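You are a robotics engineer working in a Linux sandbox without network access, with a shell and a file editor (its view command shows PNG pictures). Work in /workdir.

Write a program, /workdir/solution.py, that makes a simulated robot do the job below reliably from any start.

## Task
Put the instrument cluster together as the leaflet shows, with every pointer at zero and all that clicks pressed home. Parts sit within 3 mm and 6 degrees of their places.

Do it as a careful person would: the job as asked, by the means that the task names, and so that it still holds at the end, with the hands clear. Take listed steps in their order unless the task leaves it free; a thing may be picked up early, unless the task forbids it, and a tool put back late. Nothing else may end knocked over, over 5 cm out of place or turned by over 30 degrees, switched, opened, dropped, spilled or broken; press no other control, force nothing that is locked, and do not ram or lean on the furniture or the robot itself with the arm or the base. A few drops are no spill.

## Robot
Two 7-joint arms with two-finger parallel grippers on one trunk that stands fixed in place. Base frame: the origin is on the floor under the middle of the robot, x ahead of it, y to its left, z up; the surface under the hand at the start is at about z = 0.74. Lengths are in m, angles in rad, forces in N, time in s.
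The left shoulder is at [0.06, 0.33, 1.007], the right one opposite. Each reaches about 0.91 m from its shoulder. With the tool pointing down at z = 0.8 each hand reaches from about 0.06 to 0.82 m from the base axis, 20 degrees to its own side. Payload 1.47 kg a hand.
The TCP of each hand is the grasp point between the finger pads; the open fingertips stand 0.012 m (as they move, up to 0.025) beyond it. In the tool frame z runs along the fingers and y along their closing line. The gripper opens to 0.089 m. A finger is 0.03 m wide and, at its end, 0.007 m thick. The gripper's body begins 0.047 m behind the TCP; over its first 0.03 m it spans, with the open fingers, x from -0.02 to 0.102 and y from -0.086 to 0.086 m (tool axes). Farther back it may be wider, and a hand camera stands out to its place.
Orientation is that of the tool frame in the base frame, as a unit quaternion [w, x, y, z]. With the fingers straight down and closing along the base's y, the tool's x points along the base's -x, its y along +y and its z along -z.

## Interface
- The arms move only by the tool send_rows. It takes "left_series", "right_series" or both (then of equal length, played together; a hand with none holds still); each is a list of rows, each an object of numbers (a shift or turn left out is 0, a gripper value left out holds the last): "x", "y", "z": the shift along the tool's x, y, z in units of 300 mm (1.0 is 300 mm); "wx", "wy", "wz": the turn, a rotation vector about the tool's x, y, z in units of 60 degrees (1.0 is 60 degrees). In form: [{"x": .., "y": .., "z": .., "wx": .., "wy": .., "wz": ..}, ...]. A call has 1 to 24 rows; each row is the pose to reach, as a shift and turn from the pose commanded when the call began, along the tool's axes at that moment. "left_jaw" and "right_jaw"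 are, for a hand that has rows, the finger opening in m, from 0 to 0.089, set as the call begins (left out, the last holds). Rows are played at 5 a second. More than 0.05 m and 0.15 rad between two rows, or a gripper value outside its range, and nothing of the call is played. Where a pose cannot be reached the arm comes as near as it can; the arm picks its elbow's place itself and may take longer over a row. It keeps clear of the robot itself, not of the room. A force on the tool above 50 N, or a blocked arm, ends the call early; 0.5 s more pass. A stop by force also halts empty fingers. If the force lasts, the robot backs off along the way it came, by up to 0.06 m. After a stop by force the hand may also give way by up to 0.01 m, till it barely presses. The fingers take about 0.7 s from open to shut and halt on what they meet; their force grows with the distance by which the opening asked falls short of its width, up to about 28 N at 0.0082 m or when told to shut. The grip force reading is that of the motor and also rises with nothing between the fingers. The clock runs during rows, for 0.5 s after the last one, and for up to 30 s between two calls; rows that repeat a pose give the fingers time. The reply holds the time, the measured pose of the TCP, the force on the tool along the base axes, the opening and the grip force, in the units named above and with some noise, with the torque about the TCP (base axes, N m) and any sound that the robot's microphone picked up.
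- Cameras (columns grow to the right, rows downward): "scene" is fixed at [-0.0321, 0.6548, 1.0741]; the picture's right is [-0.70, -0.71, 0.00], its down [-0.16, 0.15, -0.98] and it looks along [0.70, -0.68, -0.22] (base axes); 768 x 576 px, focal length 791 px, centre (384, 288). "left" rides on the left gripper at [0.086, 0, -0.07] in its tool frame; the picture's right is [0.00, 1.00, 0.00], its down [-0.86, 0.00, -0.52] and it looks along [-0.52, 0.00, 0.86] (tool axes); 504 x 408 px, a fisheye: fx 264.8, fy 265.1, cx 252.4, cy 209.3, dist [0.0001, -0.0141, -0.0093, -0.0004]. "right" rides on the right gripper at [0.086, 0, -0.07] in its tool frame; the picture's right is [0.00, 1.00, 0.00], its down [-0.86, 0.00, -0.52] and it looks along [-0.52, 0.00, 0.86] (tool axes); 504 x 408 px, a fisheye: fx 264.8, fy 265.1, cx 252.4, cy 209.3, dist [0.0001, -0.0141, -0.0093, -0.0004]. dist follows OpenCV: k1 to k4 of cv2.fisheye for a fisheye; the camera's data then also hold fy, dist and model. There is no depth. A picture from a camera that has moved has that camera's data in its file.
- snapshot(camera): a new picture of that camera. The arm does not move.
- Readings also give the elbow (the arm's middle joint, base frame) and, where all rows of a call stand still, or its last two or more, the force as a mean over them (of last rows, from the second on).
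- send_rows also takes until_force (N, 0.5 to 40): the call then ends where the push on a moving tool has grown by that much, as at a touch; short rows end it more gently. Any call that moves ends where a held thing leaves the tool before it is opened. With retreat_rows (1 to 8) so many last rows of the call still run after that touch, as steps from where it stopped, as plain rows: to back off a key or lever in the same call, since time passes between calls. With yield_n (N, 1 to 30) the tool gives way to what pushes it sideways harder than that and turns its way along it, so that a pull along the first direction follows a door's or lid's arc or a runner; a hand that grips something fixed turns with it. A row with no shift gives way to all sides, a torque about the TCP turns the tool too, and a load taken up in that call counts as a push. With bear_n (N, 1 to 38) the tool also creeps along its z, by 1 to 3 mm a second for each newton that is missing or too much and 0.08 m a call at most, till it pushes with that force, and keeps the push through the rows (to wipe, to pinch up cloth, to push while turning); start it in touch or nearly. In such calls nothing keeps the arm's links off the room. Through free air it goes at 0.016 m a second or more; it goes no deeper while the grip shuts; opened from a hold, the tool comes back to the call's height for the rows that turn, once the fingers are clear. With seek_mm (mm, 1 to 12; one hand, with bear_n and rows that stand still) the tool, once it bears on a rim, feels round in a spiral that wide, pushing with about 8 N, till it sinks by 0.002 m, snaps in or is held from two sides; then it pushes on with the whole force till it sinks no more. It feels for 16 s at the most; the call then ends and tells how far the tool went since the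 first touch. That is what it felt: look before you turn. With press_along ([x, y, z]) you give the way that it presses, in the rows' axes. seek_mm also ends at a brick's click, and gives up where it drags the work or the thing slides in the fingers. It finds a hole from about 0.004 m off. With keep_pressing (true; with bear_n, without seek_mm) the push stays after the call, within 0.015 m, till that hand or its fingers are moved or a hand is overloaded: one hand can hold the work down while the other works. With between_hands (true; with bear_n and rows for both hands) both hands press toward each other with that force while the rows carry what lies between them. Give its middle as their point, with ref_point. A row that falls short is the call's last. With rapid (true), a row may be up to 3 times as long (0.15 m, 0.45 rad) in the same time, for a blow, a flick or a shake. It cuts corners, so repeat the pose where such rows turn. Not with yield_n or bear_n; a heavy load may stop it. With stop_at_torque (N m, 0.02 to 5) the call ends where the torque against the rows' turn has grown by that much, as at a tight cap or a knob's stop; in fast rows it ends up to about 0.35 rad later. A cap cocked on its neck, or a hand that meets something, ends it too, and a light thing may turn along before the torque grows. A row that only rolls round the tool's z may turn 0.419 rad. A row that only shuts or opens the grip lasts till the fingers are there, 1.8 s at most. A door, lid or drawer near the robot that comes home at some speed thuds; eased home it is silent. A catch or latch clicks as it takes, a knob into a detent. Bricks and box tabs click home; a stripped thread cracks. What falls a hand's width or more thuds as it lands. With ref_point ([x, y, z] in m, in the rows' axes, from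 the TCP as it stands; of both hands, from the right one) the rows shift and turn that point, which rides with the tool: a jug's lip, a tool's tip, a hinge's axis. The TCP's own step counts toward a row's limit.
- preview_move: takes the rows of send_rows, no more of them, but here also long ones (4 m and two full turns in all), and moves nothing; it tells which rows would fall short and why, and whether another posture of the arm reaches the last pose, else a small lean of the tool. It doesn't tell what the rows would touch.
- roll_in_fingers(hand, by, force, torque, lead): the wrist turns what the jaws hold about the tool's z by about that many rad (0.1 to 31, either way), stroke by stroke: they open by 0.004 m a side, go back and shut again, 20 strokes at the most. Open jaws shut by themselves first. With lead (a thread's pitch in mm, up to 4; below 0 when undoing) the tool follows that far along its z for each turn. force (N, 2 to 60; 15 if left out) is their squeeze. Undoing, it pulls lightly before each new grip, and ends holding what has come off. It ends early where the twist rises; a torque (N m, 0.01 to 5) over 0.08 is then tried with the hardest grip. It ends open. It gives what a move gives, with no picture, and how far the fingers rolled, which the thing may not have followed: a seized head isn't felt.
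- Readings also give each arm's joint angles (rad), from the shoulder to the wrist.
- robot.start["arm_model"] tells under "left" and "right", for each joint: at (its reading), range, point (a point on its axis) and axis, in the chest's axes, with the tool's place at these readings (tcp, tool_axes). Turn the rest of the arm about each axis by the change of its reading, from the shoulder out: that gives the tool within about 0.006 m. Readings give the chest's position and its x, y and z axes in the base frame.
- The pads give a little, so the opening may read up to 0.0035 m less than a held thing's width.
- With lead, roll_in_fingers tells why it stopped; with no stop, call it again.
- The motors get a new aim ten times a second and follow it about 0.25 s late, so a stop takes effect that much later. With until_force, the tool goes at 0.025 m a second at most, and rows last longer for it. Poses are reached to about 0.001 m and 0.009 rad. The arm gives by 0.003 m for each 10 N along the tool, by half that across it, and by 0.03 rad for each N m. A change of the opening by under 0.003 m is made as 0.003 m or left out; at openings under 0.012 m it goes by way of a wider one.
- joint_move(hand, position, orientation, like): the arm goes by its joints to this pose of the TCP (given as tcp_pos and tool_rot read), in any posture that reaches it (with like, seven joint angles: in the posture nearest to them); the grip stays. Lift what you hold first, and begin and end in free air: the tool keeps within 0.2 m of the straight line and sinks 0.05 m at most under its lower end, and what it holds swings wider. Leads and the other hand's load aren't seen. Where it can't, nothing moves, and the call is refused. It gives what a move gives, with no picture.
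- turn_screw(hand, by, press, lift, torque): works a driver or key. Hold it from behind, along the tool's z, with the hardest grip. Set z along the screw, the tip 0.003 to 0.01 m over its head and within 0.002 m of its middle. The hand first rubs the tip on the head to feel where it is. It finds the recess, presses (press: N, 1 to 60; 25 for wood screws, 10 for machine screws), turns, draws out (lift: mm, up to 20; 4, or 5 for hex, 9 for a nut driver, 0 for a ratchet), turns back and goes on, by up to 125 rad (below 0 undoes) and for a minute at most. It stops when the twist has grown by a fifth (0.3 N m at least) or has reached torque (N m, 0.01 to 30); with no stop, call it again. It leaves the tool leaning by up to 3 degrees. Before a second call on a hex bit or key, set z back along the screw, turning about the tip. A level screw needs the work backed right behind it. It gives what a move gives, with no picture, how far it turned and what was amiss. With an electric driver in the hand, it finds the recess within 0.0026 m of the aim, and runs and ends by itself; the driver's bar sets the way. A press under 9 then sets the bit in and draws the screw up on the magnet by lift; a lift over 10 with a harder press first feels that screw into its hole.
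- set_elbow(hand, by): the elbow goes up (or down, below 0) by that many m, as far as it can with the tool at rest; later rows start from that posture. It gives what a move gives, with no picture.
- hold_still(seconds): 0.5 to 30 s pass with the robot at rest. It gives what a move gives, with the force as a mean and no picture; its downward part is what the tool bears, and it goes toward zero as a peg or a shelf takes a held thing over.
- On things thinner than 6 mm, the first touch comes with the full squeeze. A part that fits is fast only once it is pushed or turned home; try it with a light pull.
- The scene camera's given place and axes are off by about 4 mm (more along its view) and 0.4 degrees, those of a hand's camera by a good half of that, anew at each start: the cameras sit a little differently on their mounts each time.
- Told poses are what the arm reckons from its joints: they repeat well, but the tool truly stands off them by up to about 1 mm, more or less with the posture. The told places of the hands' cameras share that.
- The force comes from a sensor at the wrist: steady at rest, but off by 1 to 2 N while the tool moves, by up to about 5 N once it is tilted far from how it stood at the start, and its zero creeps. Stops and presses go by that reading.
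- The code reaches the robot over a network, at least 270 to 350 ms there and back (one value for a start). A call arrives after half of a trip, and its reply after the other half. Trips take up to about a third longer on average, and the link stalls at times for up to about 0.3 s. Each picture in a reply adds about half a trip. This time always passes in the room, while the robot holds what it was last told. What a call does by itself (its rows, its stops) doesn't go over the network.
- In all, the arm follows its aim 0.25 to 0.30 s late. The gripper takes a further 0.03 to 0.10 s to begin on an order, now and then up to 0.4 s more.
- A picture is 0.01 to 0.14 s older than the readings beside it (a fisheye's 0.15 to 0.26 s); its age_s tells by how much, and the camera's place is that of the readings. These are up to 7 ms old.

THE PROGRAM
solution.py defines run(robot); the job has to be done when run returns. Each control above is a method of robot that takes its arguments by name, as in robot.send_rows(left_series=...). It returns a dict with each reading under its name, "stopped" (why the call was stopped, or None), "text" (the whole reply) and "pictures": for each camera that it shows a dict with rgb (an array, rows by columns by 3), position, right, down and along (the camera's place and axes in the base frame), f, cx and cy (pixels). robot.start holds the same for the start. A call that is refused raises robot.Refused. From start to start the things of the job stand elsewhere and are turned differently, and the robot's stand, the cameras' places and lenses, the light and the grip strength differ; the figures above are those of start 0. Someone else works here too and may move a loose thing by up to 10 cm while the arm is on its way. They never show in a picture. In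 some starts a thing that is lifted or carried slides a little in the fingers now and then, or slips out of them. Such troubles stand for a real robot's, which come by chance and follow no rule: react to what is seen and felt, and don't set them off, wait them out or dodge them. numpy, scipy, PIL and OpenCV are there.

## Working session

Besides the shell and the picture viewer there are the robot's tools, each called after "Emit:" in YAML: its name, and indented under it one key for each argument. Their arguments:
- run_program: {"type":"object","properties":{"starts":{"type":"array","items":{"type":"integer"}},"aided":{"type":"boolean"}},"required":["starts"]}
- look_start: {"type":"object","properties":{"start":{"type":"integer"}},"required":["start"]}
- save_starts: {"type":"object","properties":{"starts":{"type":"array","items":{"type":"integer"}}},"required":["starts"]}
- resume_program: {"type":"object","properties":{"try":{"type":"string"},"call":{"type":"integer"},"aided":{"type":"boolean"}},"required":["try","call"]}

Start 0 reads:
time_s: 0.0
left_tcp_pos: [0.4311, 0.1689, 1.0447]
left_tool_rot: [0.0, 0.0, 1.0, 0.0]
left_ft_force: [0.0, 0.0, 0.0]
left_ft_torque: [0.0, 0.0, 0.0]
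left_grip_width: 0.0889
left_finger_force: 0.0
left_joint angles: [0.691, -0.262, -0.248, 2.08, -0.066, 1.314, -2.672]
left_elbow: [0.0479, 0.357, 1.3029]
right_tcp_pos: [0.4355, -0.1559, 1.0018]
right_tool_rot: [0.0, 0.0, 1.0, 0.001]
right_ft_force: [0.0, 0.0, 0.0]
right_ft_torque: [0.0, 0.0, 0.0]
right_grip_width: 0.0889
right_finger_force: 0.0
right_joint angles: [1.452, -0.356, -0.902, 2.15, -0.293, 1.23, -2.459]
right_elbow: [0.0928, -0.406, 1.2929]
chest position: [0.0001, 0.0002, 1.007]
chest axes: [[1.0, 0.0004, 0.0], [-0.0004, 1.0, 0.0], [0.0, 0.0, 1.0]]
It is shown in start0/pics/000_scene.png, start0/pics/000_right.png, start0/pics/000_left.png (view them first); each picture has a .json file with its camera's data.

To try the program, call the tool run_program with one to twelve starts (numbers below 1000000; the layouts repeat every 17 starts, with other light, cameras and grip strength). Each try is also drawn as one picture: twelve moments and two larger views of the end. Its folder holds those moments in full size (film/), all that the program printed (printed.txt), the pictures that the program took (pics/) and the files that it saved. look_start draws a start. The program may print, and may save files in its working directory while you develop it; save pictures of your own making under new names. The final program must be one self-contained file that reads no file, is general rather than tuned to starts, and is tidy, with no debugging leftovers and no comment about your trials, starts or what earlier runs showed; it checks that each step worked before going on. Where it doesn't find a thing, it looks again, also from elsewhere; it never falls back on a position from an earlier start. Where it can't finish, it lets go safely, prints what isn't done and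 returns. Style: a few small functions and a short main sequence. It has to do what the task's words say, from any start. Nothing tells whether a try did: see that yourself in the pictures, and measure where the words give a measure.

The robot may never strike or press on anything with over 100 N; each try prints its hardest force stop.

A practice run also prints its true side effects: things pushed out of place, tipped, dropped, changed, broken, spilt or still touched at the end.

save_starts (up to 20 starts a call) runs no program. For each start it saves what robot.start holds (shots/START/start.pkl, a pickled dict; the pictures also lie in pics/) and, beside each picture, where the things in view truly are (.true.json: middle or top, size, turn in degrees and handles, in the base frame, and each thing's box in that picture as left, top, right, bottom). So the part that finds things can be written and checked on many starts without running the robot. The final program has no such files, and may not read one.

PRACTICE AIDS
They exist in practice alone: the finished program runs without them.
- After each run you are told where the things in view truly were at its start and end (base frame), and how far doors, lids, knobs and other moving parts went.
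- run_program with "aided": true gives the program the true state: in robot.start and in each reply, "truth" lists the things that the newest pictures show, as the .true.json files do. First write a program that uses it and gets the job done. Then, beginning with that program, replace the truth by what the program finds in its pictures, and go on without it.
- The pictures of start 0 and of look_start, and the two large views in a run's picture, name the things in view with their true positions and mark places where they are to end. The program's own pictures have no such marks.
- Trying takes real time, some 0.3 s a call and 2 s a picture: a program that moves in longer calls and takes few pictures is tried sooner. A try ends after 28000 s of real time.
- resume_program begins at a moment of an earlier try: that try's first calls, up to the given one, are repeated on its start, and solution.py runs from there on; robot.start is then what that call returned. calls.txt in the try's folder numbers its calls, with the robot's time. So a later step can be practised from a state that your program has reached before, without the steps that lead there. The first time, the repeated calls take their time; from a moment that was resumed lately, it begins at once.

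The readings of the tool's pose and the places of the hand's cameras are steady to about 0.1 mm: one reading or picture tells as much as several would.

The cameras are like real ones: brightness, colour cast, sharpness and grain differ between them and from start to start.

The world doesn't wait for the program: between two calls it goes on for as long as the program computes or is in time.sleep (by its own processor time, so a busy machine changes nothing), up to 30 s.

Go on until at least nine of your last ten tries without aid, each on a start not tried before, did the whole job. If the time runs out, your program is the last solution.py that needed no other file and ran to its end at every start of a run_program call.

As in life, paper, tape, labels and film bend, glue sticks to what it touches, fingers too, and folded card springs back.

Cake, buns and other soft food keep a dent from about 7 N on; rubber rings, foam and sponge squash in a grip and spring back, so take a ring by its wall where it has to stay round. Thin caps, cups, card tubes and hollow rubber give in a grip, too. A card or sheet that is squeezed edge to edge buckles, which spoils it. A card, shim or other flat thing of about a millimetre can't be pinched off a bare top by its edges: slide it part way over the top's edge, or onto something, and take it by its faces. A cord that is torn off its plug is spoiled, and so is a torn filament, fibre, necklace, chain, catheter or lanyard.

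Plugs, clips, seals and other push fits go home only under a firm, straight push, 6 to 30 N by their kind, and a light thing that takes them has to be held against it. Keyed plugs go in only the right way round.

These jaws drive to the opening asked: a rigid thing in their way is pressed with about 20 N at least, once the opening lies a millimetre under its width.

```bash
cd /workdir; ls -laR . | head -50; nproc; free -g; python3 -c "import numpy, scipy, cv2, PIL; print(numpy.__version__, scipy.__version__, cv2.__version__, PIL.__version__)"; python3 --version; pip list 2>/dev/null
```

```text
.:
total 16
drwxr-xr-x  4 agent agent 4096 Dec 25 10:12 .
drwxr-xr-x 22 root  root  4096 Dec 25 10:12 ..
drwxr-xr-x  2 agent agent 4096 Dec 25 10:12 pics
drwxr-xr-x  3 agent agent 4096 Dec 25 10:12 start0

./pics:
total 8
drwxr-xr-x 2 agent agent 4096 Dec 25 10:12 .
drwxr-xr-x 4 agent agent 4096 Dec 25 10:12 ..

./start0:
total 12
drwxr-xr-x 3 agent agent 4096 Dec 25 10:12 .
drwxr-xr-x 4 agent agent 4096 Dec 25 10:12 ..
drwxr-xr-x 2 agent agent 4096 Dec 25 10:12 pics

./start0/pics:
total 1216
drwxr-xr-x 2 agent agent   4096 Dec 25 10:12 .
drwxr-xr-x 3 agent agent   4096 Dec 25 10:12 ..
-rw-r--r-- 1 agent agent    272 Jan  1  1970 000_left.json
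-rw-r--r-- 1 agent agent 342736 Jan  1  1970 000_left.png
-rw-r--r-- 1 agent agent    274 Jan  1  1970 000_right.json
-rw-r--r-- 1 agent agent 315283 Jan  1  1970 000_right.png
-rw-r--r-- 1 agent agent    200 Jan  1  1970 000_scene.json
-rw-r--r-- 1 agent agent 561926 Jan  1  1970 000_scene.png
2
               total        used        free      shared  buff/cache   available
Mem:               3           0           3           0           0           3
Swap:              0           0           0
2.3.5 1.16.1 4.12.0 12.3.0
Python 3.13.15
```

View /workdir/start0/pics/000_scene.png

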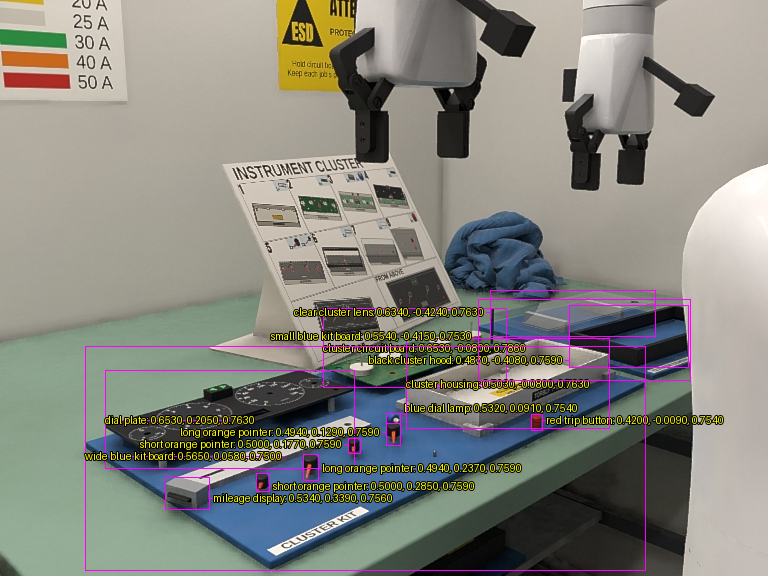

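View /workdir/start0/pics/000_right.png

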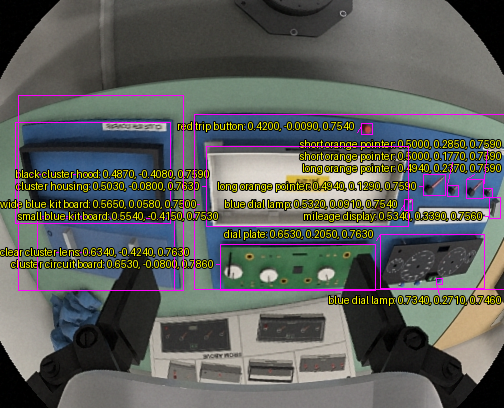

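View /workdir/start0/pics/000_left.png

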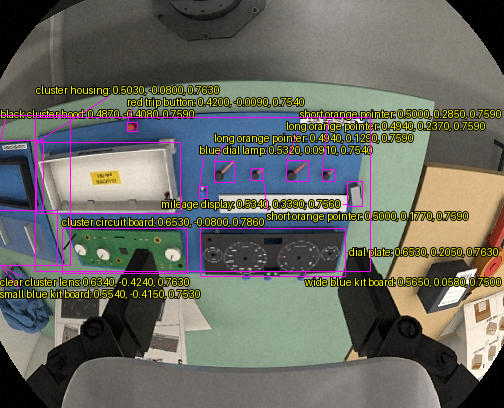

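Emit:
save_starts:
  starts: [0,1,2,3,4,5,6,7,8,9,10,11,12,13,14,15,16]

```text
shots/0: start.pkl, pics/000_scene.true.json, pics/000_right.true.json, pics/000_left.true.json
shots/1: start.pkl, pics/000_scene.true.json, pics/000_right.true.json, pics/000_left.true.json
shots/2: start.pkl, pics/000_scene.true.json, pics/000_right.true.json, pics/000_left.true.json
shots/3: start.pkl, pics/000_scene.true.json, pics/000_right.true.json, pics/000_left.true.json
shots/4: start.pkl, pics/000_scene.true.json, pics/000_right.true.json, pics/000_left.true.json
shots/5: start.pkl, pics/000_scene.true.json, pics/000_right.true.json, pics/000_left.true.json
shots/6: start.pkl, pics/000_scene.true.json, pics/000_right.true.json, pics/000_left.true.json
shots/7: start.pkl, pics/000_scene.true.json, pics/000_right.true.json, pics/000_left.true.json
shots/8: start.pkl, pics/000_scene.true.json, pics/000_right.true.json, pics/000_left.true.json
shots/9: start.pkl, pics/000_scene.true.json, pics/000_right.true.json, pics/000_left.true.json
shots/10: start.pkl, pics/000_scene.true.json, pics/000_right.true.json, pics/000_left.true.json
shots/11: start.pkl, pics/000_scene.true.json, pics/000_right.true.json, pics/000_left.true.json
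shots/12: start.pkl, pics/000_scene.true.json, pics/000_right.true.json, pics/000_left.true.json
shots/13: start.pkl, pics/000_scene.true.json, pics/000_right.true.json, pics/000_left.true.json
shots/14: start.pkl, pics/000_scene.true.json, pics/000_right.true.json, pics/000_left.true.json
shots/15: start.pkl, pics/000_scene.true.json, pics/000_right.true.json, pics/000_left.true.json
shots/16: start.pkl, pics/000_scene.true.json, pics/000_right.true.json, pics/000_left.true.json
```

```bash
cd /workdir; cat start0/pics/*.json; ls -R shots | head -40
```

```text
{"position": [0.3449, 0.1683, 1.1146], "right": [-0.0017, 1.0, -0.0012], "down": [0.856, 0.002, 0.5169], "along": [0.5169, -0.0002, -0.856], "f": 264.8, "cx": 252.4, "cy": 209.3, "fy": 265.1, "dist": [0.0001, -0.0141, -0.0093, -0.0004], "model": "fisheye", "age_s": 0.242}{"position": [0.3493, -0.1559, 1.0717], "right": [-0.0006, 1.0, 0.0003], "down": [0.8568, 0.0004, 0.5157], "along": [0.5157, 0.0005, -0.8568], "f": 264.8, "cx": 252.4, "cy": 209.3, "fy": 265.1, "dist": [0.0001, -0.0141, -0.0093, -0.0004], "model": "fisheye", "age_s": 0.182}{"position": [-0.0321, 0.6548, 1.0741], "right": [-0.7007, -0.7134, 0.0], "down": [-0.1572, 0.1544, -0.9754], "along": [0.6959, -0.6835, -0.2204], "f": 791.3, "cx": 384.0, "cy": 288.0, "age_s": 0.035}shots:
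0
1
10
11
12
13
14
15
16
2
3
4
5
6
7
8
9

shots/0:
pics
start.pkl

shots/0/pics:
000_left.json
000_left.png
000_left.true.json
000_right.json
000_right.png
000_right.true.json
000_scene.json
000_scene.png
000_scene.true.json

shots/1:
pics
start.pkl

shots/1/pics:
000_left.json
```

```bash
cd /workdir; cat shots/0/pics/000_left.true.json; echo; cat shots/0/pics/000_scene.true.json | head -c 1500; python3 -c "
import pickle
d=pickle.load(open('shots/0/start.pkl','rb'))
for k,v in d.items():
    if k=='pictures':
        for c,p in v.items(): print(c,{a:(b if a!='rgb' else b.shape) for a,b in p.items()})
    else: print(k,':',v)
"
```

```text
{"time_s": 0.0, "things": [{"name": "cluster circuit board", "centre": [0.653, -0.08, 0.786], "size": [0.248, 0.096, 0.052], "yaw": -90.0, "tilt": 0, "foot_top_z": [0.76, 0.812], "box": [62, 228, 187, 273]}, {"name": "dial plate", "centre": [0.653, 0.205, 0.763], "size": [0.248, 0.096, 0.03], "yaw": -90.0, "tilt": 0, "foot_top_z": [0.748, 0.778], "box": [200, 228, 345, 276]}, {"name": "blue dial lamp", "centre": [0.532, 0.091, 0.754], "size": [0.012, 0.012, 0.019], "yaw": -98.0, "tilt": 90, "foot_top_z": [0.747, 0.761], "box": [199, 186, 207, 198]}, {"name": "blue dial lamp", "centre": [0.734, 0.271, 0.746], "size": [0.012, 0.012, 0.019], "yaw": -10.0, "tilt": 90, "foot_top_z": [0.739, 0.753]}, {"name": "mileage display", "centre": [0.534, 0.339, 0.756], "size": [0.034, 0.016, 0.02], "yaw": 18.0, "tilt": 90, "foot_top_z": [0.748, 0.764], "box": [347, 181, 362, 206]}, {"name": "long orange pointer", "centre": [0.494, 0.129, 0.759], "size": [0.032, 0.032, 0.01], "yaw": -90.0, "tilt": 0, "foot_top_z": [0.754, 0.764], "box": [214, 161, 234, 182]}, {"name": "long orange pointer", "centre": [0.494, 0.237, 0.759], "size": [0.032, 0.032, 0.01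], "yaw": -90.0, "tilt": 0, "foot_top_z": [0.754, 0.764], "box": [286, 160, 308, 181]}, {"name": "short orange pointer", "centre": [0.5, 0.177, 0.759], "size": [0.017, 0.017, 0.01], "yaw": -90.0, "tilt": 0, "foot_top_z": [0.754, 0.764], "box": [251, 168, 263, 180]}, {"name": "short orange pointer", "centre": [0.5, 0.285, 0.759], "size": [0.017, 0.017, 0.01], "yaw": -90.0, "tilt": 0, "foot_top_z": [0.754, 0.764], "box": [322, 169, 334, 181]}, {"name": "black cluster hood", "centre": [0.487, -0.408, 0.759], "size": [0.262, 0.11, 0.023], "yaw": -96.0, "tilt": 0, "foot_top_z": [0.748, 0.771], "box": [-32, 140, 43, 210]}, {"name": "clear cluster lens", "centre": [0.634, -0.424, 0.763], "size": [0.268, 0.116, 0.012], "yaw": -96.0, "tilt": 0, "foot_top_z": [0.757, 0.768], "box": [-17, 210, 57, 265]}, {"name": "red trip button", "centre": [0.42, -0.009, 0.754], "size": [0.011, 0.011, 0.013], "yaw": -32.0, "tilt": 0, "foot_top_z": [0.748, 0.761], "box": [127, 122, 137, 131]}, {"name": "cluster housing", "centre": [0.503, -0.08, 0.763], "size": [0.256, 0.104, 0.03], "yaw": -90.0, "tilt": 0, "foot_top_z": [0.748, 0.778], "box": [36, 142, 180, 213]}, {"name": "wide blue kit board", "centre": [0.565, 0.058, 0.75], "size": [0.57, 0.31, 0.02], "yaw": -90.0, "tilt": 0, "foot_top_z": [0.74, 0.76], "box": [35, 117, 370, 271]}, {"name": "small blue kit board", "centre": [0.554, -0.415, 0.753], "size": [0.286, 0.31, 0.026], "yaw": -96.0, "tilt": 0, "foot_top_z": [0.74, 0.766], "box": [-31, 115, 70, 265]}]}
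{"time_s": 0.0, "things": [{"name": "cluster circuit board", "centre": [0.653, -0.08, 0.786], "size": [0.248, 0.096, 0.052], "yaw": -90.0, "tilt": 0, "foot_top_z": [0.76, 0.812], "box": [323, 308, 506, 387]}, {"name": "dial plate", "centre": [0.653, 0.205, 0.763], "size": [0.248, 0.096, 0.03], "yaw": -90.0, "tilt": 0, "foot_top_z": [0.748, 0.778], "box": [105, 370, 354, 468]}, {"name": "blue dial lamp", "centre": [0.532, 0.091, 0.754], "size": [0.012, 0.012, 0.019], "yaw": -98.0, "tilt": 90, "foot_top_z": [0.747, 0.761], "box": [386, 413, 400, 423]}, {"name": "blue dial lamp", "centre": [0.734, 0.271, 0.746], "size": [0.012, 0.012, 0.019], "yaw": -10.0, "tilt": 90, "foot_top_z": [0.739, 0.753]}, {"name": "mileage display", "centre": [0.534, 0.339, 0.756], "size": [0.034, 0.016, 0.02], "yaw": 18.0, "tilt": 90, "foot_top_z": [0.748, 0.764], "box": [165, 477, 209, 509]}, {"name": "long orange pointer", "centre": [0.494, 0.129, 0.759], "size": [0.032, 0.032, 0.01], "yaw": -90.0, "tilt": 0, "foot_top_z": [0.754, 0.764], "box": [386, 423, 400, 445]}, {"name": "long orange pointer", "centre": [0.494, 0.237, 0.759], "size": [0.032, 0.032, 0.01], "yaw": -90.0, "tilt": 0, "foot_top_z": [0.754, 0.764], "box": [303, 454, 318, 480]}, {"name": "short orange pointer", "centre": [0.5, 0.177, 0.759], "size": [0.017, 0.017, 0.01], "yaw": -90.0, "tilt": 0, "foot_top_z": [0.754, 0.764], "box": [348, 438, 360, 453]}, {"name": "short orange pointer", "centre": [0.5, 0.285, 0.759], "size": [0.017, stopped : None
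text : time_s: 0.0
left_tcp_pos: [0.4311, 0.1689, 1.0447]
left_tool_rot: [0.0, 0.0, 1.0, 0.0]
left_ft_force: [0.0, 0.0, 0.0]
left_ft_torque: [0.0, 0.0, 0.0]
left_grip_width: 0.0889
left_finger_force: 0.0
left_joint angles: [0.691, -0.262, -0.248, 2.08, -0.066, 1.314, -2.672]
left_elbow: [0.0479, 0.357, 1.3029]
right_tcp_pos: [0.4355, -0.1559, 1.0018]
right_tool_rot: [0.0, 0.0, 1.0, 0.001]
right_ft_force: [0.0, 0.0, 0.0]
right_ft_torque: [0.0, 0.0, 0.0]
right_grip_width: 0.0889
right_finger_force: 0.0
right_joint angles: [1.452, -0.356, -0.902, 2.15, -0.293, 1.23, -2.459]
right_elbow: [0.0928, -0.406, 1.2929]
chest position: [0.0001, 0.0002, 1.007]
chest axes: [[1.0, 0.0004, 0.0], [-0.0004, 1.0, 0.0], [0.0, 0.0, 1.0]]
time_s : 0.0
left_tcp_pos : [0.4311, 0.1689, 1.0447]
left_tool_rot : [0.0, 0.0, 1.0, 0.0]
left_ft_force : [0.0, 0.0, 0.0]
left_ft_torque : [0.0, 0.0, 0.0]
left_grip_width : 0.0889
left_finger_force : 0.0
left_joint angles : [0.691, -0.262, -0.248, 2.08, -0.066, 1.314, -2.672]
left_elbow : [0.0479, 0.357, 1.3029]
right_tcp_pos : [0.4355, -0.1559, 1.0018]
right_tool_rot : [0.0, 0.0, 1.0, 0.001]
right_ft_force : [0.0, 0.0, 0.0]
right_ft_torque : [0.0, 0.0, 0.0]
right_grip_width : 0.0889
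right_finger_force : 0.0
right_joint angles : [1.452, -0.356, -0.902, 2.15, -0.293, 1.23, -2.459]
right_elbow : [0.0928, -0.406, 1.2929]
chest position : [0.0001, 0.0002, 1.007]
chest axes : [[1.0, 0.0004, 0.0], [-0.0004, 1.0, 0.0], [0.0, 0.0, 1.0]]
scene {'position': array([-0.0321,  0.6548,  1.0741]), 'right': array([-0.7007, -0.7134,  0.    ]), 'down': array([-0.1572,  0.1544, -0.9754]), 'along': array([ 0.6959, -0.6835, -0.2204]), 'f': 791.3, 'cx': 384.0, 'cy': 288.0, 'age_s': 0.035, 'rgb': (576, 768, 3)}
right {'position': array([ 0.3493, -0.1559,  1.0717]), 'right': array([-6.e-04,  1.e+00,  3.e-04]), 'down': array([8.568e-01, 4.000e-04, 5.157e-01]), 'along': array([ 5.157e-01,  5.000e-04, -8.568e-01]), 'f': 264.8, 'cx': 252.4, 'cy': 209.3, 'fy': 265.1, 'dist': array([ 0.0001, -0.0141, -0.0093, -0.0004]), 'model': 'fisheye', 'age_s': 0.182, 'rgb': (408, 504, 3)}
left {'position': array([0.3449, 0.1683, 1.1146]), 'right': array([-0.0017,  1.    , -0.0012]), 'down': array([0.856 , 0.002 , 0.5169]), 'along': array([ 5.169e-01, -2.000e-04, -8.560e-01]), 'f': 264.8, 'cx': 252.4, 'cy': 209.3, 'fy': 265.1, 'dist': array([ 0.0001, -0.0141, -0.0093, -0.0004]), 'model': 'fisheye', 'age_s': 0.242, 'rgb': (408, 504, 3)}
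arm_model : {'left': {'at': [0.69167, -0.26128, -0.24801, 2.08096, -0.06597, 1.31406, -2.67297], 'range': [[-3.05433, 3.05433], [-2.02458, 2.05949], [-3.05433, 3.05433], [-0.05236, 3.15905], [-3.05433, 3.05433], [-1.65806, 3.10669], [-3.05433, 3.05433]], 'point': [[0.06, 0.33, 0.0], [0.06, 0.33, 0.0], [0.0017, 0.3783, 0.2831], [0.0478, 0.3568, 0.2962], [0.3632, 0.2029, 0.2843], [0.3632, 0.2029, 0.2843], [0.4311, 0.1686, 0.1873]], 'axis': [[0.0, 0.0, -1.0], [0.6379, 0.7701, 0.0], [0.1989, -0.1647, -0.9661], [0.4357, 0.8978, -0.0634], [-0.8632, 0.4368, 0.2533], [0.4516, 0.8922, 0.0004], [-0.0008, 0.0, 1.0]], 'slides': [False, False, False, False, False, False, False], 'tcp': [0.4312, 0.1686, 0.0375], 'tool_axes': [[-1.0, -0.0001, -0.0008], [-0.0001, 1.0, 0.0], [0.0008, 0.0, -1.0]]}, 'right': {'at': [1.45159, -0.35535, -0.90234, 2.15112, -0.29234, 1.23028, -2.45987], 'range': [[-3.05433, 3.05433], [-2.02458, 2.05949], [-3.05433, 3.05433], [-0.05236, 3.15905], [-3.05433, 3.05433], [-1.65806, 3.10669], [-3.05433, 3.05433]], 'point': [[0.06, -0.33, 0.0], [0.06, -0.33, 0.0], [0.0479, -0.4312, 0.2747], [0.0924, -0.4058, 0.286], [0.3766, -0.2043, 0.2417], [0.3766, -0.2043, 0.2417], [0.4356, -0.1564, 0.1447]], 'axis': [[0.0, 0.0, 1.0], [-0.9929, 0.119, 0.0], [-0.0414, -0.3455, 0.9375], [-0.5278, 0.8043, 0.2731], [0.7322, 0.5938, -0.3337], [-0.6295, 0.777, 0.0014], [-0.0006, 0.0013, -1.0]], 'slides': [False, False, False, False, False, False, False], 'tcp': [0.4355, -0.1562, -0.0051], 'tool_axes': [[-1.0, 0.0009, 0.0006], [0.0009, 1.0, 0.0013], [-0.0006, 0.0013, -1.0]]}}
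```

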